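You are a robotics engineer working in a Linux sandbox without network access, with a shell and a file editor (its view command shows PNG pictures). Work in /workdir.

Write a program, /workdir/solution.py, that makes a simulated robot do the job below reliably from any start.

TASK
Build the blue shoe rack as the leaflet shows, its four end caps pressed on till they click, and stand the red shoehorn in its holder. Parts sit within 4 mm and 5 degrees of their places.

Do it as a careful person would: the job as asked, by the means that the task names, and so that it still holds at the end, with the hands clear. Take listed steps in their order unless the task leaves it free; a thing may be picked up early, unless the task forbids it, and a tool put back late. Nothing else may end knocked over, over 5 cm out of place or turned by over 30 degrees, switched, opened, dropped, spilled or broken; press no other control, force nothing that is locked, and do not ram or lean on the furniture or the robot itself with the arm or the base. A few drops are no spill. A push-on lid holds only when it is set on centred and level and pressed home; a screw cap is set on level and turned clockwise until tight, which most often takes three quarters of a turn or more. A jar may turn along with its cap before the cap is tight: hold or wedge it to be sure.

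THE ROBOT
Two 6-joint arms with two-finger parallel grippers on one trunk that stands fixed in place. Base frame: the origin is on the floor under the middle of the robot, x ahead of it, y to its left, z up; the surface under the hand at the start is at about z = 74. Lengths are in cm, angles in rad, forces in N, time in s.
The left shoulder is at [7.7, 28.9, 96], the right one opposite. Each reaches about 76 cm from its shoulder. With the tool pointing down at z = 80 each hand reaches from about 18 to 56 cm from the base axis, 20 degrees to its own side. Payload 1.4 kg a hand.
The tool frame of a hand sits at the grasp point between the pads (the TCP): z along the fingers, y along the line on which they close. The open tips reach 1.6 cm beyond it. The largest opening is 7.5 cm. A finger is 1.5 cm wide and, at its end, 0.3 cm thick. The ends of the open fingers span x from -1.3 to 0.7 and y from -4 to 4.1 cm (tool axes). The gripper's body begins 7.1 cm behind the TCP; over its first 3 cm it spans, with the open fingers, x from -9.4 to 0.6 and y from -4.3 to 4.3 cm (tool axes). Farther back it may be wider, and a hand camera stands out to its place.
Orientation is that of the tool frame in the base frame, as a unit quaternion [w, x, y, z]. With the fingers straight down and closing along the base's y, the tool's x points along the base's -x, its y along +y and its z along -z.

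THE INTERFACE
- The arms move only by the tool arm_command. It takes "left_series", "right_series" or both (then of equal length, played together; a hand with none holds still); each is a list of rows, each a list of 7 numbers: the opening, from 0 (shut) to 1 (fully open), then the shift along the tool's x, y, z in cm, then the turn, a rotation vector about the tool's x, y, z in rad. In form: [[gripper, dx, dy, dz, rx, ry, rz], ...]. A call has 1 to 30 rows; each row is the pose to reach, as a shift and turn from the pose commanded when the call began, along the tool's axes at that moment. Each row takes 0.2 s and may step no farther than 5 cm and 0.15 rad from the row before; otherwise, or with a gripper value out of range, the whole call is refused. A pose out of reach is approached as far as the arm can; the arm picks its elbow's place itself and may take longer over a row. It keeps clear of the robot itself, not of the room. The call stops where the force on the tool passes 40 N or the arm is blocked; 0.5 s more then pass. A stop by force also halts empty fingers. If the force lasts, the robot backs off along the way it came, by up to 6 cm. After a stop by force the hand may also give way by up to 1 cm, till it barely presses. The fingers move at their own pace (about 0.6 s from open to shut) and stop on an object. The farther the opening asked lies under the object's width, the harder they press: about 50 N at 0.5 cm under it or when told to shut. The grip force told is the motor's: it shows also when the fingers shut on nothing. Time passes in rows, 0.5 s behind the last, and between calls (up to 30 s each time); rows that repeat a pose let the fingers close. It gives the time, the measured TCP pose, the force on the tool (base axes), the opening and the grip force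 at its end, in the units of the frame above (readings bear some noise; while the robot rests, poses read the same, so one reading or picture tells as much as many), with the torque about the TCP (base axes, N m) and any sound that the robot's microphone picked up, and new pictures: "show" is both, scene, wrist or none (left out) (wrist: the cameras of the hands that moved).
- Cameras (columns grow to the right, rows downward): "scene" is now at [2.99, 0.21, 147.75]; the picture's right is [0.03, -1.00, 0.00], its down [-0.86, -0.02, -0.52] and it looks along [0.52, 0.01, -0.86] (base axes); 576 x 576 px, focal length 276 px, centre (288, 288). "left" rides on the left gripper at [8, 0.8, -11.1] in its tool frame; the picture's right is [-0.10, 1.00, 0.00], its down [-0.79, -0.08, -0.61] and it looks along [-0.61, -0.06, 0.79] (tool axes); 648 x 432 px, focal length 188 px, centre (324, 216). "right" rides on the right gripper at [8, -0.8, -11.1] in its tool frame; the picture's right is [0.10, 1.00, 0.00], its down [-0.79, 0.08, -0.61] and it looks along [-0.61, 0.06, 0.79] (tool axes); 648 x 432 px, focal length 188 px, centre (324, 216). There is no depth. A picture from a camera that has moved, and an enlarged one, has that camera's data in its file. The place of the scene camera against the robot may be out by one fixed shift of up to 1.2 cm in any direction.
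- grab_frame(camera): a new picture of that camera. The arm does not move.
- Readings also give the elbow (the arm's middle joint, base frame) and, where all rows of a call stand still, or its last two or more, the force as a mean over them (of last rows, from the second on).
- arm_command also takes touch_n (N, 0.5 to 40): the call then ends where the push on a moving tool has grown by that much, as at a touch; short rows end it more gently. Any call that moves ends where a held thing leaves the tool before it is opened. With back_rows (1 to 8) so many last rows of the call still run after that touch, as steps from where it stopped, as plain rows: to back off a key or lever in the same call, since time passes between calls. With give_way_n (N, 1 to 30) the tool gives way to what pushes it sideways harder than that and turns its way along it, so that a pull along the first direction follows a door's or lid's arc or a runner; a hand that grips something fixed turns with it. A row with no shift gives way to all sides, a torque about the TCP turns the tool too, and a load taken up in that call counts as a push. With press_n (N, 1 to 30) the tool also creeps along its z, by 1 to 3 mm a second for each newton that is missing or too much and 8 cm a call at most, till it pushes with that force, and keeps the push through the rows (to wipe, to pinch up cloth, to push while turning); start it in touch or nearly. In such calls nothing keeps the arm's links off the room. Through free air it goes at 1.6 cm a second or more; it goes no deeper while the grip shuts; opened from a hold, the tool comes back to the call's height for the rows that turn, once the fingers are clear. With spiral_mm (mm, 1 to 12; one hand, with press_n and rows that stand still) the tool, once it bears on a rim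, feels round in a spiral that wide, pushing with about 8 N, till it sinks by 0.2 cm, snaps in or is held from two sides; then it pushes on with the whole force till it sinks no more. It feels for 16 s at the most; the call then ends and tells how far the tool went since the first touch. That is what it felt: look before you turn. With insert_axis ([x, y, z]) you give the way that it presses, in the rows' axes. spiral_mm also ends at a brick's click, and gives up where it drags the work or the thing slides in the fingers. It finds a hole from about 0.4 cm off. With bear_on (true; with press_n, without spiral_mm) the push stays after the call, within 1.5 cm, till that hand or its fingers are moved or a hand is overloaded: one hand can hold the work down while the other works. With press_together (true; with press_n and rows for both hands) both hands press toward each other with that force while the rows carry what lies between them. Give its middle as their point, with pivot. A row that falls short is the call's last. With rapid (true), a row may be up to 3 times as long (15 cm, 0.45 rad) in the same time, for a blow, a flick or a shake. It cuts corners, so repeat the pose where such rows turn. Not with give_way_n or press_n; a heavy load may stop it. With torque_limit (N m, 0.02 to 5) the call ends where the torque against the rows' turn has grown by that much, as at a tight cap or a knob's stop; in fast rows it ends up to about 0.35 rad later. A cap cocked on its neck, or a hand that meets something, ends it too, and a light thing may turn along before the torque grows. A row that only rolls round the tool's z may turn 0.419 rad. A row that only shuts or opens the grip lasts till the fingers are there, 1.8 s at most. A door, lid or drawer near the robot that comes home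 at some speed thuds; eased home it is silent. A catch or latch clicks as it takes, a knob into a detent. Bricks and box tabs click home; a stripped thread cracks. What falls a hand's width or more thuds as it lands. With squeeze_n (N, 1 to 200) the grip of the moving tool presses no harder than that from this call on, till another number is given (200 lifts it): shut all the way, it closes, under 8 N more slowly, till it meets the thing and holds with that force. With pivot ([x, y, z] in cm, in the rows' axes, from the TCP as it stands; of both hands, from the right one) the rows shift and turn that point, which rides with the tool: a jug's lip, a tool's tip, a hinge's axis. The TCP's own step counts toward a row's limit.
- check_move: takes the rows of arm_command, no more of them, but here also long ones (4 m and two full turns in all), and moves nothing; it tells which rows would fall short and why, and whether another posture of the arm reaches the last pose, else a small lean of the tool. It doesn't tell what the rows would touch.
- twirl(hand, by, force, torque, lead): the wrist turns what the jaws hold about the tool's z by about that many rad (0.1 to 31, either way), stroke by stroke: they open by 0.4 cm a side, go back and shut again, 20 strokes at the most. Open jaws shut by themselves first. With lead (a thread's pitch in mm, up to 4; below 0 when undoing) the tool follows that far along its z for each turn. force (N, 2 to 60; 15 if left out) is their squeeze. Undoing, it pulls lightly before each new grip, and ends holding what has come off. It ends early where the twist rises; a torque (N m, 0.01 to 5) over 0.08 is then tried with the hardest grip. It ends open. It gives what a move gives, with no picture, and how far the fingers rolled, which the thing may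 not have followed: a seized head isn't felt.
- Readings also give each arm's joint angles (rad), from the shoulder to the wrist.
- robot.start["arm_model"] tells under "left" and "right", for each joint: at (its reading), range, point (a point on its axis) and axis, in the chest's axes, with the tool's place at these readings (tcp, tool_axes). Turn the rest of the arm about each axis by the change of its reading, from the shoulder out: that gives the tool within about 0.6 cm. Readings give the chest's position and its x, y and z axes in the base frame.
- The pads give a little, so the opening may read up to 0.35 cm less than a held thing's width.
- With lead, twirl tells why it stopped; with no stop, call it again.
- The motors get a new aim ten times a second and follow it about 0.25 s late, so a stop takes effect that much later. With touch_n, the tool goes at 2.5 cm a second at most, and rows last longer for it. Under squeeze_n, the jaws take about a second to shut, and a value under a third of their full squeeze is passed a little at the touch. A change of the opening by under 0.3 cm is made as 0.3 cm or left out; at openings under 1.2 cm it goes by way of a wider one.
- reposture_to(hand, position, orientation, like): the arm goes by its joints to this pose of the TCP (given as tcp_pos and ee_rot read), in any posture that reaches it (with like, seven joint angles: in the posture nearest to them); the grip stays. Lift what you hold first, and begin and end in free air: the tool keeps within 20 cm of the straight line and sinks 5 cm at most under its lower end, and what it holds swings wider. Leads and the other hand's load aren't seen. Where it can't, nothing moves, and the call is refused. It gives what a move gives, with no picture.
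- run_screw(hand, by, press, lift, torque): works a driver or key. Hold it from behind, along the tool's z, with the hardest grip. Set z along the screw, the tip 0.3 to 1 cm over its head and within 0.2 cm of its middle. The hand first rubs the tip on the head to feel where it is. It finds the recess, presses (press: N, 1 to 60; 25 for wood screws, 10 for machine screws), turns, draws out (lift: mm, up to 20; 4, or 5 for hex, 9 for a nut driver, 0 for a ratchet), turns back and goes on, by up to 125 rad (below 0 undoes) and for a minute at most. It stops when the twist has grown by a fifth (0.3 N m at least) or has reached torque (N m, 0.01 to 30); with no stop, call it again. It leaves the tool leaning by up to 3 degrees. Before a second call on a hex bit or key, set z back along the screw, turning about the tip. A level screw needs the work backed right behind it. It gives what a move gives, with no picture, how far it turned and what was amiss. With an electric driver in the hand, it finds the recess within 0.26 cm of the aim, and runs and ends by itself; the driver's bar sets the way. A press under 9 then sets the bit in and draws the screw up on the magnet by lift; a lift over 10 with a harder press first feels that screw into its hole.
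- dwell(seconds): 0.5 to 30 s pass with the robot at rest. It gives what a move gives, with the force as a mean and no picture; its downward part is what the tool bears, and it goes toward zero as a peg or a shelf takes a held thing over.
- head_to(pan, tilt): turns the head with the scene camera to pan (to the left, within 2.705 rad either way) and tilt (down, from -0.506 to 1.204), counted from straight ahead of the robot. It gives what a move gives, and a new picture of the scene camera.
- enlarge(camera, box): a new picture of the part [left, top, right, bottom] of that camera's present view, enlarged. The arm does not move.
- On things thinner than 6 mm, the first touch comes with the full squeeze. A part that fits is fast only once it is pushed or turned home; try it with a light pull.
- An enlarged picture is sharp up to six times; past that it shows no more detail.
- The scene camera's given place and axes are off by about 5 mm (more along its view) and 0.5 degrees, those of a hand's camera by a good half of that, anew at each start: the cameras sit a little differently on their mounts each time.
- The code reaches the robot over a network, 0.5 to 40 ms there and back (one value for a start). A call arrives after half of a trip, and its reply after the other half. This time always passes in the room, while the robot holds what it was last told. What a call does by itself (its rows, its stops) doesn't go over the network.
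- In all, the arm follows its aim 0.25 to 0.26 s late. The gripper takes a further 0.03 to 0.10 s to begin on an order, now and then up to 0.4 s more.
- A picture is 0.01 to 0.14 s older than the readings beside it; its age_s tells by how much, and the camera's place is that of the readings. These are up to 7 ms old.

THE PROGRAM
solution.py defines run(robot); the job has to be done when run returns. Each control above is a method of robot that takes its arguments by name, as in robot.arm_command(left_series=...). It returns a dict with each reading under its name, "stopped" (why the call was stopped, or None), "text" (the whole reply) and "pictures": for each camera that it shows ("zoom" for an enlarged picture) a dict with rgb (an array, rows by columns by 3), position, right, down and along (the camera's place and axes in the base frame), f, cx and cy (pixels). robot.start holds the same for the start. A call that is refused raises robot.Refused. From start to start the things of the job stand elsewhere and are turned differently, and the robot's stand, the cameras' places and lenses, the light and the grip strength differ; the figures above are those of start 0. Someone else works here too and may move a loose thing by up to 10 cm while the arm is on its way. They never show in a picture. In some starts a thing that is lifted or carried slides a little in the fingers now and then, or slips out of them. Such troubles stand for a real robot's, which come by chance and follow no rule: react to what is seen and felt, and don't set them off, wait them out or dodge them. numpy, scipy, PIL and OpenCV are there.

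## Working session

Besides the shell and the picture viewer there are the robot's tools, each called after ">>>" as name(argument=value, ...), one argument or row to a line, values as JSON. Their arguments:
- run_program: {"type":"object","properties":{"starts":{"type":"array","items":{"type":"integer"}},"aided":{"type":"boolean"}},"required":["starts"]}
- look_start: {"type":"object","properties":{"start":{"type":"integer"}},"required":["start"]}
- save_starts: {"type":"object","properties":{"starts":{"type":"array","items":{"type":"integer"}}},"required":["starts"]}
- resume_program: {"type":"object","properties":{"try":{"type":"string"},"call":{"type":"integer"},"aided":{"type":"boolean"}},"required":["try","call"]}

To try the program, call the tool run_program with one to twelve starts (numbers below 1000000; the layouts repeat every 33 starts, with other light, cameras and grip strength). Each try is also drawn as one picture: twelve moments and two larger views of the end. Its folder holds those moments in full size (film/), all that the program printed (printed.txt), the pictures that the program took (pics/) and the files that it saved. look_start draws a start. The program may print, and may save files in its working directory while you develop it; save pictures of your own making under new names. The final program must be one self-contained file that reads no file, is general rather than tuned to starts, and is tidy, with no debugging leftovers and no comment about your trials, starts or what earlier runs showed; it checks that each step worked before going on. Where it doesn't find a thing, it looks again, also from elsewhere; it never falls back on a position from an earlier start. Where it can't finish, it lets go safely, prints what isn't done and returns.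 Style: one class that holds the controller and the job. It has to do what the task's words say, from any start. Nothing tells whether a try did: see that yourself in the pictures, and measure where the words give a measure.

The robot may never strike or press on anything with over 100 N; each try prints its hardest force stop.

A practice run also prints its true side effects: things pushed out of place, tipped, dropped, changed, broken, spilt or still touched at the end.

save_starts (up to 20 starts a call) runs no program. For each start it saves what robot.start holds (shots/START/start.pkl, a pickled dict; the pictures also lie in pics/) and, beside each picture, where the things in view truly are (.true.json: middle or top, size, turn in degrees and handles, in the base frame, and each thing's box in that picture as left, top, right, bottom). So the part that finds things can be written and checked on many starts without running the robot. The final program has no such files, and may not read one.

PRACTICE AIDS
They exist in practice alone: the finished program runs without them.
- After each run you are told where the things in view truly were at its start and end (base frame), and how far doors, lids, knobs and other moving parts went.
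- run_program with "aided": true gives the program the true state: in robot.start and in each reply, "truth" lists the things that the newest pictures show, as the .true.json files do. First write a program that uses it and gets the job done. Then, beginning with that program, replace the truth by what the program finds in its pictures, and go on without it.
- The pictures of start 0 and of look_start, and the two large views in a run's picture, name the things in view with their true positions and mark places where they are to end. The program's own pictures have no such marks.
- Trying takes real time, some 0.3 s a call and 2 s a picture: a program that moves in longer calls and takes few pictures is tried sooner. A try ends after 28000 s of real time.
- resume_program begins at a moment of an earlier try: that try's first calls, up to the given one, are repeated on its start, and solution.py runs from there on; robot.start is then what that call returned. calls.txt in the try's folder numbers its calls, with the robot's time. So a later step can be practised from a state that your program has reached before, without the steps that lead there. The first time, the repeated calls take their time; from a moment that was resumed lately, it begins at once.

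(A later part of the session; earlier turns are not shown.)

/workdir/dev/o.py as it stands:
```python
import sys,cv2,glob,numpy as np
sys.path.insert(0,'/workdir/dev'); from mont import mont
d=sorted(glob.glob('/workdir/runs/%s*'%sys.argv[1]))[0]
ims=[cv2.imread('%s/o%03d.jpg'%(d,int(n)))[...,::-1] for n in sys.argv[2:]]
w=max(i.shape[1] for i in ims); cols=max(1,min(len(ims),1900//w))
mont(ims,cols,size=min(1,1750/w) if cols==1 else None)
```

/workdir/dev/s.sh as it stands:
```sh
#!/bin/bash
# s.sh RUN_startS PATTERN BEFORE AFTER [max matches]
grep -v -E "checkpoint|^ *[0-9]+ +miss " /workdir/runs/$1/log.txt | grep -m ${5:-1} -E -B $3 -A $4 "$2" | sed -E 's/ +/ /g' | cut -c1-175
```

>>> run_program(
  starts=[99,102,106,107,108,109,112,113,114,115,116,117],
  aided=true,
)

```text
start 99: the program ran to its end; ended at 1774 s after 1076 calls; force stops 0; side effects: none; picture: runs/028_start99/film.png
truly, at the start (base frame, cm): blue rack foot middle [46.1, 0.9, 75.8], turned -179.0 degrees; steel rail middle [42.1, 42.0, 76.0], turned -7.0 degrees; steel rail middle [41.7, 38.9, 76.0], turned -7.0 degrees; steel rail middle [41.3, 35.8, 76.0], turned -7.0 degrees; steel rail middle [40.9, 32.7, 76.0], turned -7.0 degrees; steel rail middle [40.5, 29.7, 76.0], turned -7.0 degrees; steel rail middle [40.1, 26.6, 76.0], turned -7.0 degrees; steel rail middle [39.7, 23.5, 76.0], turned -7.0 degrees; steel rail middle [39.3, 20.5, 76.0], turned -7.0 degrees; grey rack post middle [48.5, -30.3, 84.1], turned -93.0 degrees; grey rack post middle [53.2, -30.6, 84.1], turned -93.0 degrees; grey rack post middle [57.8, -30.9, 84.1], turned -93.0 degrees; grey rack post middle [62.5, -31.1, 84.1], turned -93.0 degrees; blue side frame middle [50.1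, -15.8, 75.3], turned -92.0 degrees; blue side frame middle [65.4, -23.2, 75.3], turned -98.0 degrees; red shoehorn middle [43.7, -30.6, 82.1], turned -93.0 degrees
truly, at the end (base frame, cm): blue rack foot middle [40.8, -7.3, 75.8], turned -50.0 degrees; steel rail middle [44.8, -2.6, 91.7], turned -50.0 degrees; steel rail middle [44.7, -2.7, 76.9], turned -50.0 degrees; steel rail middle [35.6, -10.4, 76.9], turned -50.0 degrees; steel rail middle [35.7, -10.5, 91.7], turned -50.0 degrees; steel rail middle [41.8, -5.3, 91.7], turned -50.0 degrees; steel rail middle [38.7, -7.9, 91.7], turned -50.0 degrees; steel rail middle [41.7, -5.2, 76.9], turned -50.0 degrees; steel rail middle [38.7, -7.9, 76.9], turned -50.0 degrees; grey rack post middle [56.4, -10.5, 84.3], turned -81.0 degrees; grey rack post middle [38.9, 10.1, 84.3], turned -81.0 degrees; grey rack post middle [41.5, -23.2, 84.3], turned -138.0 degrees; grey rack post middle [24.0, -2.6, 84.3], turned -32.0 degrees; blue side frame middle [49.0, -16.9, 91.1], turned 131.0 degrees; blue side frame middle [31.5, 3.7, 91.1], turned -50.0 degrees; red shoehorn middle [47.6, -21.4, 82.3], turned -50.0 degrees
Setback: the foot is not where it was
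Setback: the rail slipped out of the fingers
Setback: no rail is within reach
Setback: no rail is within reach
Setback: no rail is within reach

start 102: the program ran to its end; ended at 1601 s after 978 calls; force stops 0; side effects: none; picture: runs/028_start102/film.png
truly, at the start (base frame, cm): blue rack foot middle [37.3, -3.9, 75.8], turned -84.0 degrees; steel rail middle [50.1, 42.8, 76.0], turned -1.0 degrees; steel rail middle [50.1, 39.7, 76.0], turned -1.0 degrees; steel rail middle [50.0, 36.6, 76.0], turned -1.0 degrees; steel rail middle [50.0, 33.5, 76.0], turned -1.0 degrees; steel rail middle [50.0, 30.4, 76.0], turned -1.0 degrees; steel rail middle [49.9, 27.3, 76.0], turned -1.0 degrees; steel rail middle [49.9, 24.2, 76.0], turned -1.0 degrees; steel rail middle [49.8, 21.1, 76.0], turned -1.0 degrees; grey rack post middle [49.2, -29.9, 84.1], turned -101.0 degrees; grey rack post middle [53.8, -30.8, 84.1], turned -101.0 degrees; grey rack post middle [58.4, -31.7, 84.1], turned -101.0 degrees; grey rack post middle [63.1, -32.6, 84.1], turned -101.0 degrees; blue side frame middle [52.7, -23.1, 75.3], turned -89.0 degrees; blue side frame middle [58.5, -2.6, 75.3], turned -5.0 degrees; red shoehorn middle [44.5, -29.5, 82.1], turned -101.0 degrees
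truly, at the end (base frame, cm): blue rack foot middle [38.3, -4.6, 75.8], turned -67.0 degrees; steel rail middle [32.4, -6.2, 91.7], turned -67.0 degrees; steel rail middle [43.5, -1.5, 76.9], turned -67.0 degrees; steel rail middle [39.8, -3.0, 77.0], turned -67.0 degrees; steel rail middle [36.1, -4.5, 76.9], turned -67.0 degrees; steel rail middle [32.5, -6.1, 76.9], turned -67.0 degrees; steel rail middle [43.5, -1.4, 91.7], turned -67.0 degrees; steel rail middle [39.8, -2.9, 91.7], turned -67.0 degrees; steel rail middle [36.0, -4.5, 91.7], turned -67.0 degrees; grey rack post middle [41.6, 12.5, 84.3], turned -66.0 degrees; grey rack post middle [52.3, -12.3, 84.3], turned -126.0 degrees; grey rack post middle [23.6, 4.8, 84.3], turned -100.0 degrees; grey rack post middle [34.3, -20.0, 84.3], turned -156.0 degrees; blue side frame middle [43.2, -16.1, 91.1], turned 113.0 degrees; blue side frame middle [32.6, 8.6, 91.1], turned -67.0 degrees; red shoehorn middle [40.7, -20.1, 82.3], turned -67.0 degrees

start 106: the program ran to its end; ended at 753 s after 565 calls; force stops 0; side effects: none; picture: runs/028_start106/film.png
truly, at the start (base frame, cm): blue rack foot middle [43.8, 2.2, 75.8], turned -25.0 degrees; steel rail middle [53.0, 46.6, 76.0], turned 3.0 degrees; steel rail middle [53.1, 43.5, 76.0], turned 3.0 degrees; steel rail middle [53.3, 40.4, 76.0], turned 3.0 degrees; steel rail middle [53.5, 37.3, 76.0], turned 3.0 degrees; steel rail middle [53.6, 34.2, 76.0], turned 3.0 degrees; steel rail middle [53.8, 31.1, 76.0], turned 3.0 degrees; steel rail middle [53.9, 28.0, 76.0], turned 3.0 degrees; steel rail middle [54.1, 24.9, 76.0], turned 3.0 degrees; grey rack post middle [43.1, -31.1, 84.1], turned -93.0 degrees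; grey rack post middle [47.8, -31.3, 84.1], turned -93.0 degrees; grey rack post middle [52.5, -31.5, 84.1], turned -93.0 degrees; grey rack post middle [57.2, -31.7, 84.1], turned -93.0 degrees; blue side frame middle [65.5, -29.5, 75.3], turned 166.0 degrees; blue side frame middle [35.5, -24.7, 75.3], turned 87.0 degrees; red shoehorn middle [38.4, -31.3, 82.1], turned -93.0 degrees
truly, at the end (base frame, cm): blue rack foot middle [40.7, -4.1, 75.8], turned -49.0 degrees; steel rail middle [53.0, 46.1, 76.0], turned 3.0 degrees; steel rail middle [38.5, -4.6, 76.9], turned -49.0 degrees; steel rail middle [44.7, 0.4, 76.9], turned -50.0 degrees; steel rail middle [41.5, -2.0, 76.9], turned -50.0 degrees; steel rail middle [35.5, -7.2, 76.9], turned -50.0 degrees; steel rail middle [53.8, 30.6, 76.0], turned 3.0 degrees; steel rail middle [53.9, 27.5, 76.0], turned 3.0 degrees; steel rail middle [54.1, 24.4, 76.0], turned 3.0 degrees; grey rack post middle [56.3, -7.3, 84.3], turned -64.0 degrees; grey rack post middle [38.8, 13.3, 84.3], turned -49.0 degrees; grey rack post middle [41.4, -20.0, 84.3], turned -139.0 degrees; grey rack post middle [23.9, 0.5, 84.3], turned -141.0 degrees; blue side frame middle [65.6, -29.6, 75.3], turned 165.0 degrees; blue side frame middle [48.9, -13.7, 91.1], turned 131.0 degrees; red shoehorn middle [38.4, -31.4, 82.1], turned -93.0 degrees
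Setback: the side frame is not where it was
Setback: no side frame is within reach
Setback: no side frame is within reach
Setback: no side frame is within reach
Setback: no side frame is within reach
Setback: no side frame is within reach
Setback: no side frame is within reach
Setback: no side frame is within reach
Stopped because no side frame is within reach. Not done: side frames, end caps, upper rails, shoehorn.

start 107: the program ran to its end; ended at 1727 s after 985 calls; force stops 0; side effects: none; picture: runs/028_start107/film.png
truly, at the start (base frame, cm): blue rack foot middle [55.9, 8.8, 75.8], turned -88.0 degrees; steel rail middle [48.9, 52.3, 76.0], turned -5.0 degrees; steel rail middle [48.7, 49.2, 76.0], turned -5.0 degrees; steel rail middle [48.4, 46.2, 76.0], turned -5.0 degrees; steel rail middle [48.2, 43.1, 76.0], turned -5.0 degrees; steel rail middle [47.9, 40.0, 76.0], turned -5.0 degrees; steel rail middle [47.7, 36.9, 76.0], turned -5.0 degrees; steel rail middle [47.4, 33.8, 76.0], turned -5.0 degrees; steel rail middle [47.2, 30.7, 76.0], turned -5.0 degrees; grey rack post middle [59.2, -25.6, 84.1], turned -85.0 degrees; grey rack post middle [63.9, -25.1, 84.1], turned -85.0 degrees; grey rack post middle [68.6, -24.7, 84.1], turned -85.0 degrees; grey rack post middle [73.2, -24.3, 84.1], turned -85.0 degrees; blue side frame middle [50.2, -10.6, 75.3], turned -88.0 degrees; blue side frame middle [50.9, -15.6, 75.3], turned 92.0 degrees; red shoehorn middle [54.6, -26.5, 82.1], turned -85.0 degrees
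truly, at the end (base frame, cm): blue rack foot middle [41.1, -3.4, 75.8], turned -41.0 degrees; steel rail middle [41.7, -1.2, 91.7], turned -41.0 degrees; steel rail middle [39.1, -4.3, 91.7], turned -41.0 degrees; steel rail middle [36.4, -7.3, 91.7], turned -41.0 degrees; steel rail middle [41.7, -1.2, 76.9], turned -41.0 degrees; steel rail middle [36.5, -7.3, 77.0], turned -41.0 degrees; steel rail middle [44.4, 1.8, 77.0], turned -41.0 degrees; steel rail middle [39.0, -4.3, 77.0], turned -41.0 degrees; steel rail middle [44.2, 1.9, 91.7], turned -41.0 degrees; grey rack post middle [57.0, -4.2, 84.3], turned -85.0 degrees; grey rack post middle [36.6, 13.5, 84.3], turned -102.0 degrees; grey rack post middle [44.2, -19.0, 84.3], turned -127.0 degrees; grey rack post middle [23.8, -1.3, 84.3], turned 3.0 degrees; blue side frame middle [30.1, 6.1, 91.1], turned -41.0 degrees; blue side frame middle [50.7, -11.6, 91.1], turned 139.0 degrees; red shoehorn middle [50.0, -16.3, 82.3], turned -41.0 degrees

start 108: the program ran to its end; ended at 1624 s after 1040 calls; force stops 0; side effects: none; picture: runs/028_start108/film.png
truly, at the start (base frame, cm): blue rack foot middle [48.3, 2.9, 75.8], turned -92.0 degrees; steel rail middle [47.2, 45.4, 76.0], turned 5.0 degrees; steel rail middle [47.5, 42.3, 76.0], turned 5.0 degrees; steel rail middle [47.8, 39.2, 76.0], turned 5.0 degrees; steel rail middle [48.1, 36.2, 76.0], turned 5.0 degrees; steel rail middle [48.3, 33.1, 76.0], turned 5.0 degrees; steel rail middle [48.6, 30.0, 76.0], turned 5.0 degrees; steel rail middle [48.9, 26.9, 76.0], turned 5.0 degrees; steel rail middle [49.2, 23.8, 76.0], turned 5.0 degrees; grey rack post middle [56.0, -34.2, 84.1], turned -93.0 degrees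; grey rack post middle [60.7, -34.5, 84.1], turned -93.0 degrees; grey rack post middle [65.4, -34.8, 84.1], turned -93.0 degrees; grey rack post middle [70.0, -35.0, 84.1], turned -93.0 degrees; blue side frame middle [45.9, -19.0, 75.3], turned -97.0 degrees; blue side frame middle [52.8, -26.1, 75.3], turned 86.0 degrees; red shoehorn middle [51.3, -34.5, 82.1], turned -93.0 degrees
truly, at the end (base frame, cm): blue rack foot middle [38.1, -5.7, 75.8], turned -54.0 degrees; steel rail middle [32.7, -8.5, 91.7], turned -54.0 degrees; steel rail middle [39.3, -3.9, 91.7], turned -54.0 degrees; steel rail middle [42.5, -1.5, 91.7], turned -54.0 degrees; steel rail middle [32.8, -8.6, 76.9], turned -54.0 degrees; steel rail middle [36.0, -6.1, 76.9], turned -54.0 degrees; steel rail middle [39.1, -3.7, 76.9], turned -54.0 degrees; steel rail middle [42.5, -1.5, 77.0], turned -54.0 degrees; steel rail middle [36.1, -6.3, 91.7], turned -54.0 degrees; grey rack post middle [37.5, 11.7, 84.3], turned -68.0 degrees; grey rack post middle [53.4, -10.1, 84.3], turned -131.0 degrees; grey rack post middle [21.7, 0.1, 84.3], turned 48.0 degrees; grey rack post middle [37.6, -21.7, 84.3], turned -146.0 degrees; blue side frame middle [29.6, 5.9, 91.1], turned -54.0 degrees; blue side frame middle [45.6, -15.9, 91.1], turned 126.0 degrees; red shoehorn middle [43.8, -20.4, 82.3], turned -54.0 degrees
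Setback: the side frame and its seat are not to be seen

start 109: the program ran to its end; ended at 1659 s after 1008 calls; force stops 0; side effects: none; picture: runs/028_start109/film.png
truly, at the start (base frame, cm): blue rack foot middle [52.1, 2.7, 75.8], turned -176.0 degrees; steel rail middle [50.8, 44.0, 76.0], turned -25.0 degrees; steel rail middle [49.5, 41.2, 76.0], turned -25.0 degrees; steel rail middle [48.1, 38.4, 76.0], turned -25.0 degrees; steel rail middle [46.8, 35.6, 76.0], turned -25.0 degrees; steel rail middle [45.5, 32.8, 76.0], turned -25.0 degrees; steel rail middle [44.2, 30.0, 76.0], turned -25.0 degrees; steel rail middle [42.9, 27.2, 76.0], turned -25.0 degrees; steel rail middle [41.5, 24.4, 76.0], turned -25.0 degrees; grey rack post middle [42.4, -30.2, 84.1], turned -87.0 degrees; grey rack post middle [47.1, -29.9, 84.1], turned -87.0 degrees; grey rack post middle [51.8, -29.7, 84.1], turned -87.0 degrees; grey rack post middle [56.5, -29.5, 84.1], turned -87.0 degrees; blue side frame middle [52.9, -12.5, 75.3], turned 96.0 degrees; blue side frame middle [64.9, -20.7, 75.3], turned 88.0 degrees; red shoehorn middle [37.7, -30.9, 82.1], turned -87.0 degrees
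truly, at the end (base frame, cm): blue rack foot middle [39.6, -6.5, 75.8], turned -54.0 degrees; steel rail middle [34.1, -9.3, 91.7], turned -54.0 degrees; steel rail middle [44.0, -2.3, 76.9], turned -54.0 degrees; steel rail middle [40.6, -4.5, 77.0], turned -54.0 degrees; steel rail middle [37.3, -6.8, 76.9], turned -54.0 degrees; steel rail middle [34.2, -9.3, 76.9], turned -54.0 degrees; steel rail middle [43.9, -2.2, 91.7], turned -54.0 degrees; steel rail middle [40.7, -4.7, 91.7], turned -54.0 degrees; steel rail middle [37.4, -7.1, 91.7], turned -54.0 degrees; grey rack post middle [39.1, 10.9, 84.3], turned -69.0 degrees; grey rack post middle [54.8, -11.0, 84.3], turned -99.0 degrees; grey rack post middle [23.2, -0.5, 84.3], turned -100.0 degrees; grey rack post middle [38.9, -22.4, 84.3], turned -143.0 degrees; blue side frame middle [31.2, 5.2, 91.1], turned -54.0 degrees; blue side frame middle [46.9, -16.7, 91.1], turned 126.0 degrees; red shoehorn middle [45.2, -21.2, 82.3], turned -54.0 degrees
Setback: the foot needs a new grip

start 112: the program ran to its end; ended at 1625 s after 1001 calls; force stops 0; side effects: none; picture: runs/028_start112/film.png
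truly, at the start (base frame, cm): blue rack foot middle [49.7, 1.1, 75.8], turned -96.0 degrees; steel rail middle [49.6, 44.2, 76.0], turned 0.0 degrees; steel rail middle [49.6, 41.1, 76.0], turned 0.0 degrees; steel rail middle [49.6, 38.0, 76.0], turned 0.0 degrees; steel rail middle [49.6, 34.9, 76.0], turned 0.0 degrees; steel rail middle [49.5, 31.8, 76.0], turned 0.0 degrees; steel rail middle [49.5, 28.7, 76.0], turned 0.0 degrees; steel rail middle [49.5, 25.6, 76.0], turned 0.0 degrees; steel rail middle [49.5, 22.5, 76.0], turned 0.0 degrees; grey rack post middle [43.5, -30.6, 84.1], turned -93.0 degrees; grey rack post middle [48.2, -30.9, 84.1], turned -93.0 degrees; grey rack post middle [52.9, -31.2, 84.1], turned -93.0 degrees; grey rack post middle [57.6, -31.4, 84.1], turned -93.0 degrees; blue side frame middle [54.2, -18.7, 75.3], turned -92.0 degrees; blue side frame middle [51.3, -23.3, 75.3], turned 91.0 degrees; red shoehorn middle [38.8, -30.8, 82.1], turned -93.0 degrees
truly, at the end (base frame, cm): blue rack foot middle [39.3, -3.4, 75.8], turned -58.0 degrees; steel rail middle [33.8, -5.8, 91.7], turned -58.0 degrees; steel rail middle [40.5, -1.5, 91.7], turned -58.0 degrees; steel rail middle [43.9, 0.6, 91.7], turned -58.0 degrees; steel rail middle [33.8, -5.8, 76.9], turned -58.0 degrees; steel rail middle [40.6, -1.6, 76.9], turned -58.0 degrees; steel rail middle [37.2, -3.7, 76.9], turned -58.0 degrees; steel rail middle [43.9, 0.5, 76.9], turned -58.0 degrees; steel rail middle [37.1, -3.7, 91.7], turned -58.0 degrees; grey rack post middle [39.9, 14.1, 84.3], turned -46.0 degrees; grey rack post middle [54.3, -8.8, 84.3], turned -117.0 degrees; grey rack post middle [23.3, 3.7, 84.3], turned -100.0 degrees; grey rack post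 middle [37.6, -19.2, 84.3], turned -147.0 degrees; blue side frame middle [31.7, 8.9, 91.1], turned -58.0 degrees; blue side frame middle [45.9, -14.0, 91.1], turned 122.0 degrees; red shoehorn middle [44.0, -18.4, 82.3], turned -58.0 degrees
Setback: the end cap is not where it was

start 113: the program ran to its end; ended at 1662 s after 982 calls; force stops 0; side effects: none; picture: runs/028_start113/film.png
truly, at the start (base frame, cm): blue rack foot middle [54.4, 2.6, 75.8], turned -92.0 degrees; steel rail middle [48.2, 44.2, 76.0], turned 1.0 degrees; steel rail middle [48.3, 41.1, 76.0], turned 1.0 degrees; steel rail middle [48.3, 38.0, 76.0], turned 1.0 degrees; steel rail middle [48.3, 34.9, 76.0], turned 1.0 degrees; steel rail middle [48.4, 31.8, 76.0], turned 1.0 degrees; steel rail middle [48.4, 28.7, 76.0], turned 1.0 degrees; steel rail middle [48.4, 25.6, 76.0], turned 1.0 degrees; steel rail middle [48.5, 22.5, 76.0], turned 1.0 degrees; grey rack post middle [48.4, -34.5, 84.1], turned -85.0 degrees; grey rack post middle [53.1, -34.1, 84.1], turned -85.0 degrees; grey rack post middle [57.8, -33.8, 84.1], turned -85.0 degrees; grey rack post middle [62.5, -33.4, 84.1], turned -85.0 degrees; blue side frame middle [52.7, -18.3, 75.3], turned -89.0 degrees; blue side frame middle [35.5, -25.3, 75.3], turned -99.0 degrees; red shoehorn middle [43.8, -35.4, 82.1], turned -85.0 degrees
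truly, at the end (base frame, cm): blue rack foot middle [40.1, -5.2, 75.8], turned -49.0 degrees; steel rail middle [38.0, -5.8, 91.7], turned -49.0 degrees; steel rail middle [41.1, -3.3, 91.7], turned -49.0 degrees; steel rail middle [41.1, -3.1, 76.9], turned -49.0 degrees; steel rail middle [34.9, -8.3, 76.9], turned -50.0 degrees; steel rail middle [44.1, -0.5, 76.9], turned -49.0 degrees; steel rail middle [44.1, -0.6, 91.7], turned -49.0 degrees; steel rail middle [38.1, -5.8, 76.9], turned -49.0 degrees; steel rail middle [34.9, -8.3, 91.7], turned -49.0 degrees; grey rack post middle [55.8, -8.3, 84.3], turned -79.0 degrees; grey rack post middle [38.1, 12.2, 84.3], turned -64.0 degrees; grey rack post middle [40.9, -21.1, 84.3], turned -137.0 degrees; grey rack post middle [23.2, -0.6, 84.3], turned -37.0 degrees; blue side frame middle [48.3, -14.7, 91.1], turned 131.0 degrees; blue side frame middle [30.7, 5.8, 91.1], turned -49.0 degrees; red shoehorn middle [47.0, -19.3, 82.3], turned -49.0 degrees

start 114: the program ran to its end; ended at 1566 s after 985 calls; force stops 0; side effects: none; picture: runs/028_start114/film.png
truly, at the start (base frame, cm): blue rack foot middle [52.1, 12.9, 75.8], turned -86.0 degrees; steel rail middle [51.8, 55.7, 76.0], turned -3.0 degrees; steel rail middle [51.7, 52.6, 76.0], turned -3.0 degrees; steel rail middle [51.5, 49.5, 76.0], turned -3.0 degrees; steel rail middle [51.3, 46.4, 76.0], turned -3.0 degrees; steel rail middle [51.1, 43.4, 76.0], turned -3.0 degrees; steel rail middle [51.0, 40.3, 76.0], turned -3.0 degrees; steel rail middle [50.8, 37.2, 76.0], turned -3.0 degrees; steel rail middle [50.6, 34.1, 76.0], turned -3.0 degrees; grey rack post middle [51.2, -22.7, 84.1], turned -87.0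 degrees; grey rack post middle [55.9, -22.5, 84.1], turned -87.0 degrees; grey rack post middle [60.6, -22.2, 84.1], turned -87.0 degrees; grey rack post middle [65.3, -21.9, 84.1], turned -87.0 degrees; blue side frame middle [29.8, 0.7, 75.3], turned -19.0 degrees; blue side frame middle [54.3, -11.5, 75.3], turned -115.0 degrees; red shoehorn middle [46.6, -23.5, 82.1], turned -87.0 degrees
truly, at the end (base frame, cm): blue rack foot middle [38.7, -2.0, 75.8], turned -50.0 degrees; steel rail middle [33.6, -5.3, 91.7], turned -50.0 degrees; steel rail middle [39.6, 0.0, 91.7], turned -49.0 degrees; steel rail middle [42.8, 2.5, 76.9], turned -50.0 degrees; steel rail middle [33.4, -5.1, 76.9], turned -50.0 degrees; steel rail middle [42.6, 2.6, 91.7], turned -50.0 degrees; steel rail middle [36.6, -2.6, 77.0], turned -50.0 degrees; steel rail middle [39.6, 0.0, 77.0], turned -50.0 degrees; steel rail middle [36.7, -2.8, 91.7], turned -50.0 degrees; grey rack post middle [36.8, 15.3, 84.3], turned -35.0 degrees; grey rack post middle [54.3, -5.3, 84.3], turned -63.0 degrees; grey rack post middle [21.9, 2.7, 84.3], turned -18.0 degrees; grey rack post middle [39.3, -17.9, 84.3], turned -137.0 degrees; blue side frame middle [46.9, -11.6, 91.1], turned 130.0 degrees; blue side frame middle [29.4, 9.0, 91.1], turned -50.0 degrees; red shoehorn middle [45.5, -16.2, 82.3], turned -50.0 degrees

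start 115: the program ran to its end; ended at 1651 s after 971 calls; force stops 0; side effects: none; picture: runs/028_start115/film.png
truly, at the start (base frame, cm): blue rack foot middle [36.8, 3.8, 75.8], turned 85.0 degrees; steel rail middle [50.4, 48.3, 76.0], turned 3.0 degrees; steel rail middle [50.6, 45.2, 76.0], turned 3.0 degrees; steel rail middle [50.7, 42.1, 76.0], turned 3.0 degrees; steel rail middle [50.8, 39.0, 76.0], turned 3.0 degrees; steel rail middle [51.0, 35.9, 76.0], turned 3.0 degrees; steel rail middle [51.1, 32.8, 76.0], turned 3.0 degrees; steel rail middle [51.2, 29.7, 76.0], turned 3.0 degrees; steel rail middle [51.4, 26.7, 76.0], turned 3.0 degrees; grey rack post middle [55.0, -32.4, 84.1], turned -79.0 degrees; grey rack post middle [59.6, -31.5, 84.1], turned -79.0 degrees; grey rack post middle [64.2, -30.7, 84.1], turned -79.0 degrees; grey rack post middle [68.8, -29.8, 84.1], turned -79.0 degrees; blue side frame middle [51.9, -17.2, 75.3], turned -87.0 degrees; blue side frame middle [48.6, -24.1, 75.3], turned 102.0 degrees; red shoehorn middle [50.5, -33.8, 82.1], turned -79.0 degrees
truly, at the end (base frame, cm): blue rack foot middle [41.4, -4.9, 75.8], turned -52.0 degrees; steel rail middle [39.2, -5.5, 91.7], turned -52.0 degrees; steel rail middle [42.4, -2.9, 91.7], turned -52.0 degrees; steel rail middle [45.5, -0.5, 91.7], turned -52.0 degrees; steel rail middle [36.1, -7.8, 77.0], turned -52.0 degrees; steel rail middle [39.3, -5.3, 77.0], turned -52.0 degrees; steel rail middle [42.4, -2.9, 76.9], turned -52.0 degrees; steel rail middle [45.6, -0.5, 76.9], turned -52.0 degrees; steel rail middle [36.1, -7.9, 91.7], turned -52.0 degrees; grey rack post middle [56.9, -8.7, 84.3], turned -110.0 degrees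; grey rack post middle [40.1, 12.5, 84.3], turned -40.0 degrees; grey rack post middle [41.5, -20.8, 84.3], turned -126.0 degrees; grey rack post middle [24.8, 0.3, 84.3], turned 26.0 degrees; blue side frame middle [49.2, -14.8, 91.1], turned 128.0 degrees; blue side frame middle [32.4, 6.4, 91.1], turned -52.0 degrees; red shoehorn middle [47.7, -19.3, 82.3], turned -52.0 degrees

start 116: the program ran to its end; ended at 1685 s after 994 calls; force stops 0; side effects: none; picture: runs/028_start116/film.png
truly, at the start (base frame, cm): blue rack foot middle [47.7, 2.0, 75.8], turned -178.0 degrees; steel rail middle [40.9, 42.8, 76.0], turned 6.0 degrees; steel rail middle [41.2, 39.7, 76.0], turned 6.0 degrees; steel rail middle [41.6, 36.6, 76.0], turned 6.0 degrees; steel rail middle [41.9, 33.5, 76.0], turned 6.0 degrees; steel rail middle [42.2, 30.4, 76.0], turned 6.0 degrees; steel rail middle [42.5, 27.3, 76.0], turned 6.0 degrees; steel rail middle [42.8, 24.3, 76.0], turned 6.0 degrees; steel rail middle [43.1, 21.2, 76.0], turned 6.0 degrees; grey rack post middle [48.3, -32.7, 84.1], turned -82.0 degrees; grey rack post middle [53.0, -32.1, 84.1], turned -82.0 degrees; grey rack post middle [57.6, -31.5, 84.1], turned -82.0 degrees; grey rack post middle [62.3, -30.8, 84.1], turned -82.0 degrees; blue side frame middle [24.0, -27.7, 75.3], turned 17.0 degrees; blue side frame middle [43.0, -20.9, 75.3], turned 124.0 degrees; red shoehorn middle [43.7, -33.9, 82.1], turned -82.0 degrees
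truly, at the end (base frame, cm): blue rack foot middle [40.1, -6.6, 75.8], turned -50.0 degrees; steel rail middle [40.9, -4.4, 91.7], turned -50.0 degrees; steel rail middle [34.9, -9.6, 91.7], turned -50.0 degrees; steel rail middle [44.1, -1.9, 91.7], turned -50.0 degrees; steel rail middle [34.9, -9.6, 76.9], turned -50.0 degrees; steel rail middle [44.1, -1.9, 77.0], turned -50.0 degrees; steel rail middle [41.0, -4.4, 76.9], turned -50.0 degrees; steel rail middle [37.9, -7.0, 76.9], turned -50.0 degrees; steel rail middle [37.9, -7.0, 91.7], turned -50.0 degrees; grey rack post middle [55.7, -9.8, 84.3], turned -95.0 degrees; grey rack post middle [38.2, 10.8, 84.3], turned -81.0 degrees; grey rack post middle [40.8, -22.5, 84.3], turned -130.0 degrees; grey rack post middle [23.3, -1.9, 84.3], turned -38.0 degrees; blue side frame middle [30.7, 4.5, 91.1], turned -50.0 degrees; blue side frame middle [48.3, -16.1, 91.1], turned 130.0 degrees; red shoehorn middle [46.9, -20.7, 82.3], turned -50.0 degrees

start 117: the program ran to its end; ended at 1580 s after 1041 calls; force stops 0; side effects: none; picture: runs/028_start117/film.png
truly, at the start (base frame, cm): blue rack foot middle [43.9, 9.2, 75.8], turned -1.0 degrees; steel rail middle [46.0, 49.4, 76.0], turned 5.0 degrees; steel rail middle [46.3, 46.3, 76.0], turned 5.0 degrees; steel rail middle [46.6, 43.2, 76.0], turned 5.0 degrees; steel rail middle [46.8, 40.1, 76.0], turned 5.0 degrees; steel rail middle [47.1, 37.0, 76.0], turned 5.0 degrees; steel rail middle [47.4, 34.0, 76.0], turned 5.0 degrees; steel rail middle [47.6, 30.9, 76.0], turned 5.0 degrees; steel rail middle [47.9, 27.8, 76.0], turned 5.0 degrees; grey rack post middle [44.0, -28.2, 84.1], turned -99.0 degrees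; grey rack post middle [48.6, -28.9, 84.1], turned -99.0 degrees; grey rack post middle [53.3, -29.7, 84.1], turned -99.0 degrees; grey rack post middle [57.9, -30.4, 84.1], turned -99.0 degrees; blue side frame middle [34.4, -11.0, 75.3], turned 83.0 degrees; blue side frame middle [43.4, -21.4, 75.3], turned 92.0 degrees; red shoehorn middle [39.3, -28.0, 82.1], turned -99.0 degrees
truly, at the end (base frame, cm): blue rack foot middle [40.0, -0.4, 75.8], turned -50.0 degrees; steel rail middle [37.8, -1.0, 91.7], turned -50.0 degrees; steel rail middle [40.9, 1.6, 91.7], turned -50.0 degrees; steel rail middle [43.9, 4.2, 91.8], turned -50.0 degrees; steel rail middle [34.7, -3.5, 76.9], turned -50.0 degrees; steel rail middle [37.8, -1.0, 76.9], turned -50.0 degrees; steel rail middle [43.9, 4.2, 76.9], turned -50.0 degrees; steel rail middle [40.9, 1.6, 76.9], turned -50.0 degrees; steel rail middle [34.8, -3.7, 91.7], turned -50.0 degrees; grey rack post middle [38.0, 16.9, 84.3], turned -65.0 degrees; grey rack post middle [55.6, -3.7, 84.3], turned -107.0 degrees; grey rack post middle [23.1, 4.2, 84.3], turned -94.0 degrees; grey rack post middle [40.6, -16.3, 84.3], turned -139.0 degrees; blue side frame middle [30.6, 10.5, 91.1], turned -50.0 degrees; blue side frame middle [48.2, -10.0, 91.1], turned 130.0 degrees; red shoehorn middle [46.8, -14.6, 82.3], turned -50.0 degrees
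Setback: the side frame is not where it was
```

```bash
cd /workdir; dev/s.sh 028_start106 "not where it was" 22 60
```

```text
 689 settle x2 [ 0. -0.04 -0.07 0. -0.03 -0.15]
 689 obs#96 OK FOOT 0.93/1722 FRAME 0.95/1188 POST 1.00/74 moved 0.02 0.01 | FRAME err [-0.16 -0.07 0.05]
 699 LOWER side frame from [ 0.01 -0.03 0.28 -0.01 0. 0.2 ] got 4.06 of 4.1 trail [0.02 0.05 0.03] F [5.4 2.6 1.4] -> [7.1 2.2 1.6]
 699 obs#97 OK FOOT 0.93/2059 FRAME 0.95/1109 POST 0.98/45 moved 0.11 0.01 | FRAME err [-0.11 -0.1 0.05]
 699 let_go right FOOT(39.3 -3.6 74.0|-50) c465
 701 fingers 3.59 -> 3.63 F [ 0.8 0.7 -1.2]
 704 obs#98 OK FOOT 0.93/2058 FRAME 0.97/1474 POST 0.99/91 moved 0.12 0.14 | FRAME err [-0.14 -0.07 0.04]
 704 fit_part side frame(-13.5 0.0 15.8|180) c473
 704 handiness FRAME(64.4 -30.0 74.0|-15) => 8.76
 704 handiness FRAME(61.0 -24.0 74.0|20) => 8.74
 704 stopover FRAME(64.4 -30.0 74.0|-15) => Plan(10.0 right FRAME@(64.1 -29.9 76.6|h-105 t15 l15) ->(25.0 -22.0 74.0|180))
 704 next_move (30.6 6.7 89.8|130) => Plan(10.0 right FRAME@(64.1 -29.9 76.6|h-105 t15 l15) ->(25.0 -22.0 74.0|180))
 704 shift Plan(10.0 right FRAME@(64.1 -29.9 76.6|h-105 t15 l15) ->(25.0 -22.0 74.0|180)) c473
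 704 pick Plan(10.0 right FRAME@(64.1 -29.9 76.6|h-105 t15 l15) ->(25.0 -22.0 74.0|180)) c473
 704 path right 2.2 3 to (62.9 -29.6 81.5|h-105 t15 l15) gaps [2.5 2.5]
 718 obs#99 OK FRAME 0.91/421 moved 0.41 | FRAME err [-0.04 -0.38 0. ]
 720 settle x1 [ 0.03 -0.17 -0.12]
 722 obs#100 FAIL FRAME 0.28/313 moved 0.00 | FRAME err [-0.44 -0.28 -0.5 ]
 722 obs#101 FAIL FRAME 0.49/312 moved 0.00 | FRAME err [-0.44 -0.28 -0.5 ]
 722 obs#102 FAIL FRAME 0.45/312 moved 0.00 | FRAME err [-0.44 -0.28 -0.5 ]
 724 fingers 3.85 -> 3.94 F [ 0.8 -0.5 2.3]
 726 lose FRAME(64.7 -30.1 74.0|-15) c482
 726 !! Setback the side frame is not where it was
 726 !! Setback the side frame is not where it was
 726 !! Setback the side frame is not where it was
 726 review c482
 726 path right 2.2 2 to (27.2 -30.1 111.9|h26 t43 l-14) gaps [2.5 2.5]
 741 obs#103 OK FOOT 0.94/1235 moved 0.02 
 741 obs#104 OK TRAY 0.84/988 moved 0.01 
 741 obs#105 OK STAND 0.99/294 moved 0.00 
 741 obs#106 OK CAP 0.89/173 moved 0.00 
 741 obs#107 OK CAP 0.92/172 moved 0.00 
 741 obs#108 OK CAP 0.97/172 moved 0.00 
 741 obs#109 OK CAP 0.92/172 moved 0.00 
 741 inspect c492
 741 INSPECT 3 FO 0.92 RA 0.94 RA 0.94 RA 0.85 RA 0.66 PO 0.95 PO 0.94 PO 0.93 PO 0.96 FR 0.94
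 741 scan None c495
 741 guesses FRAME (63.3 -29.7 75.3|-22) 3 97/494
 741 search g010
 741 obs#110 OK FRAME 0.96/1000 moved 0.02 | FRAME err [-0.28 -0.18 0. ]
 741 find FRAME(63.3 -29.7 75.3|-22) => True
 741 fit_part side frame(-13.5 0.0 15.8|180) c499
 741 stopover FRAME(63.3 -29.7 75.3|-22) False => Plan(inf None FRAME@None ->None)
 741 stopover FRAME(63.3 -29.7 75.3|-22) => Plan(inf None FRAME@None ->None)
 741 next_move (30.6 6.7 89.8|130) => Plan(inf None FRAME@None ->None)
 741 !! Setback no side frame is within reach
 741 review c499
 741 obs#111 OK FOOT 0.94/1235 moved 0.00 
 741 obs#112 OK TRAY 0.84/988 moved 0.01 
 741 obs#113 OK STAND 0.99/294 moved 0.00 
 741 obs#114 OK CAP 0.88/173 moved 0.00 
 741 obs#115 OK CAP 0.92/172 moved 0.00 
 741 obs#116 OK CAP 0.97/172 moved 0.00 
 741 obs#117 OK CAP 0.91/172 moved 0.00 
 741 obs#118 OK FRAME 0.96/374 moved 0.01 | FRAME err [-0.28 -0.19 0. ]
 741 inspect c507
 741 INSPECT 3 FO 0.92 RA 0.95 RA 0.94 RA 0.83 RA 0.66 PO 0.93 PO 0.93 PO 0.94 PO 0.94 FR 0.95
 741 fit_part side frame(-13.5 0.0 15.8|180) c510
 741 stopover FRAME(63.3 -29.7 75.3|-22) False => Plan(inf None FRAME@None ->None)
 741 stopover FRAME(63.3 -29.7 75.3|-22) => Plan(inf None FRAME@None ->None)
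 741 next_move (30.6 6.7 89.8|130) => Plan(inf None FRAME@None ->None)
 741 !! Setback no side frame is within reach
 741 review c510
 741 obs#119 OK FOOT 0.94/1235 moved 0.00 
 741 obs#120 OK TRAY 0.84/988 moved 0.01 
 741 obs#121 OK STAND 0.99/294 moved 0.00 
 741 obs#122 OK CAP 0.90/173 moved 0.00 
 741 obs#123 OK CAP 0.92/172 moved 0.00 
 741 obs#124 OK CAP 0.95/172 moved 0.00 
 741 obs#125 OK CAP 0.92/172 moved 0.00 
 741 obs#126 OK FRAME 0.96/374 moved 0.00 | FRAME err [-0.28 -0.19 0. ]
 741 inspect c518
 741 INSPECT 3 FO 0.92 RA 0.95 RA 0.95 RA 0.84 RA 0.67 PO 0.94 PO 0.94 PO 0.94 PO 0.94 FR 0.95
 741 fit_part side frame(-13.5 0.0 15.8|180) c521
 741 stopover FRAME(63.3 -29.7 75.3|-22) False => Plan(inf None FRAME@None ->None)
 741 stopover FRAME(63.3 -29.7 75.3|-22) => Plan(inf None FRAME@None ->None)
 741 next_move (30.6 6.7 89.8|130) => Plan(inf None FRAME@None ->None)
 741 !! Setback no side frame is within reach
 741 review c521
 741 obs#127 OK FOOT 0.94/1235 moved 0.01 
 741 obs#128 OK TRAY 0.84/988 moved 0.01 
 741 obs#129 OK STAND 0.99/294 moved 0.00 
 741 obs#130 OK CAP 0.90/173 moved 0.00 
```

View /workdir/runs/028_start106/film.png

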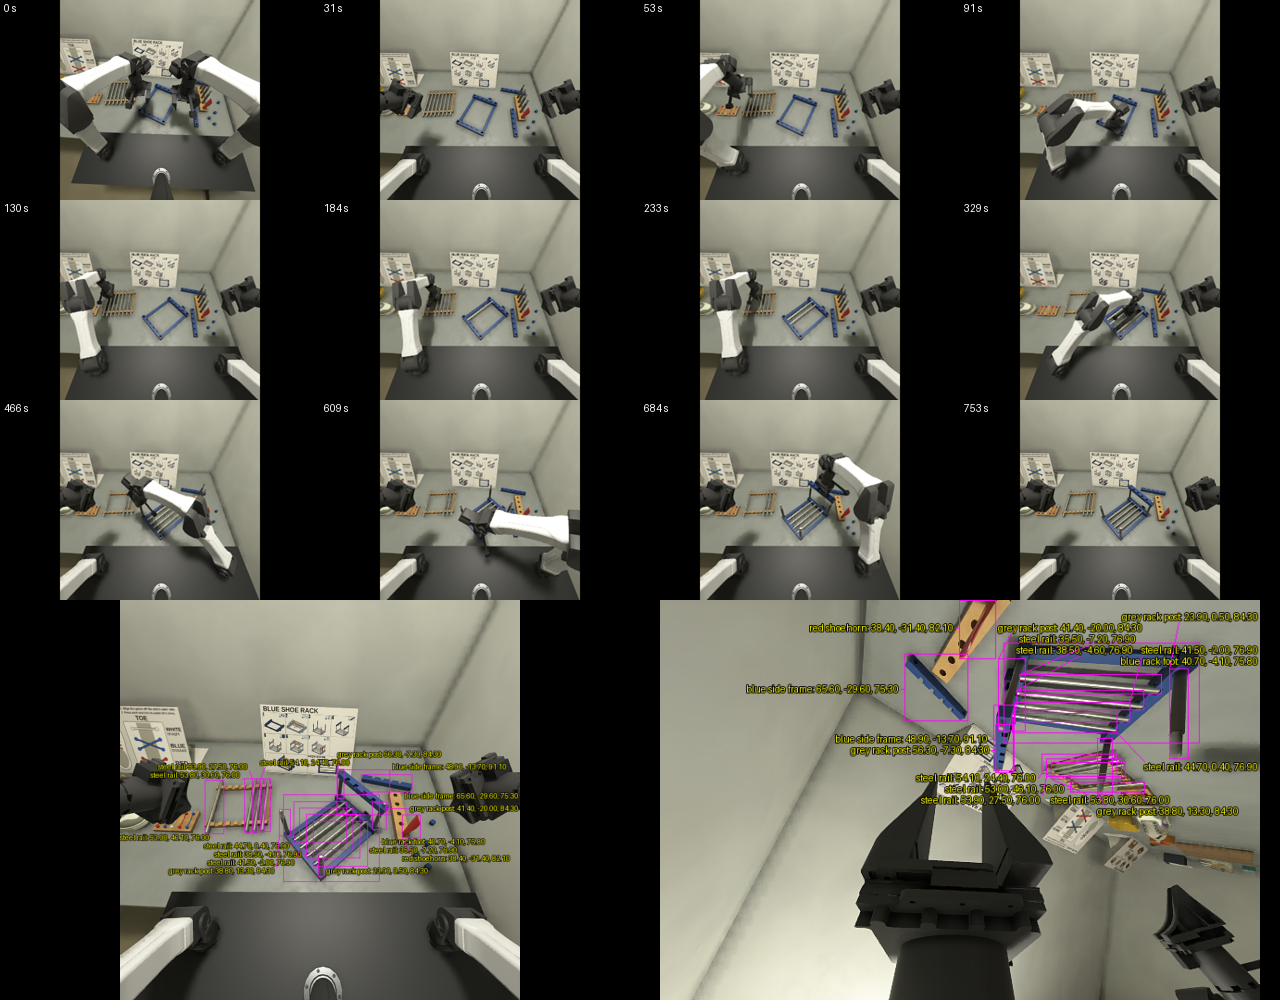

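```bash
cd /workdir && grep -E "FRAME" runs/028_start106/log.txt | head -14 | sed -E 's/ +/ /g' | cut -c1-170; python3 dev/o.py 028_start106 99 100 110
```

```text
 0 lose FRAME(0.0 0.0 0.0|0) c0
 0 lose FRAME(0.0 0.0 0.0|0) c0
 26 guesses FRAME (35.2 -25.3 74.0|-93) 1 94/230
 26 obs#6 OK FRAME 0.95/438 moved 0.12 | FRAME err [-0.16 -0.04 0. ]
 26 find FRAME(35.1 -25.2 74.0|-93) => True
 26 guesses FRAME (65.1 -30.2 74.0|-14) 1 94/196
 26 obs#7 OK FRAME 0.96/365 moved 0.12 | FRAME err [-0.21 -0.11 0. ]
 26 find FRAME(65.1 -30.1 74.0|-14) => True
 47 obs#12 OK FOOT 0.95/1352 TRAY 0.92/421 FRAME 0.96/370 moved 0.81 
 53 obs#13 OK TRAY 0.88/728 FOOT 0.95/1002 FRAME 0.00/0 moved 0.65 
 68 obs#14 OK FOOT 0.92/1439 STAND 0.98/132 FRAME 0.95/136 moved 3.22 
 74 obs#15 OK STAND 0.98/210 FOOT 0.94/1224 FRAME 0.86/290 moved 1.01 
 357 obs#50 OK FRAME 0.93/438 moved 0.03 | FRAME err [-0.24 0.02 0. ]
 357 obs#51 OK FRAME 0.96/365 moved 0.04 | FRAME err [-0.3 -0.18 0. ]
```

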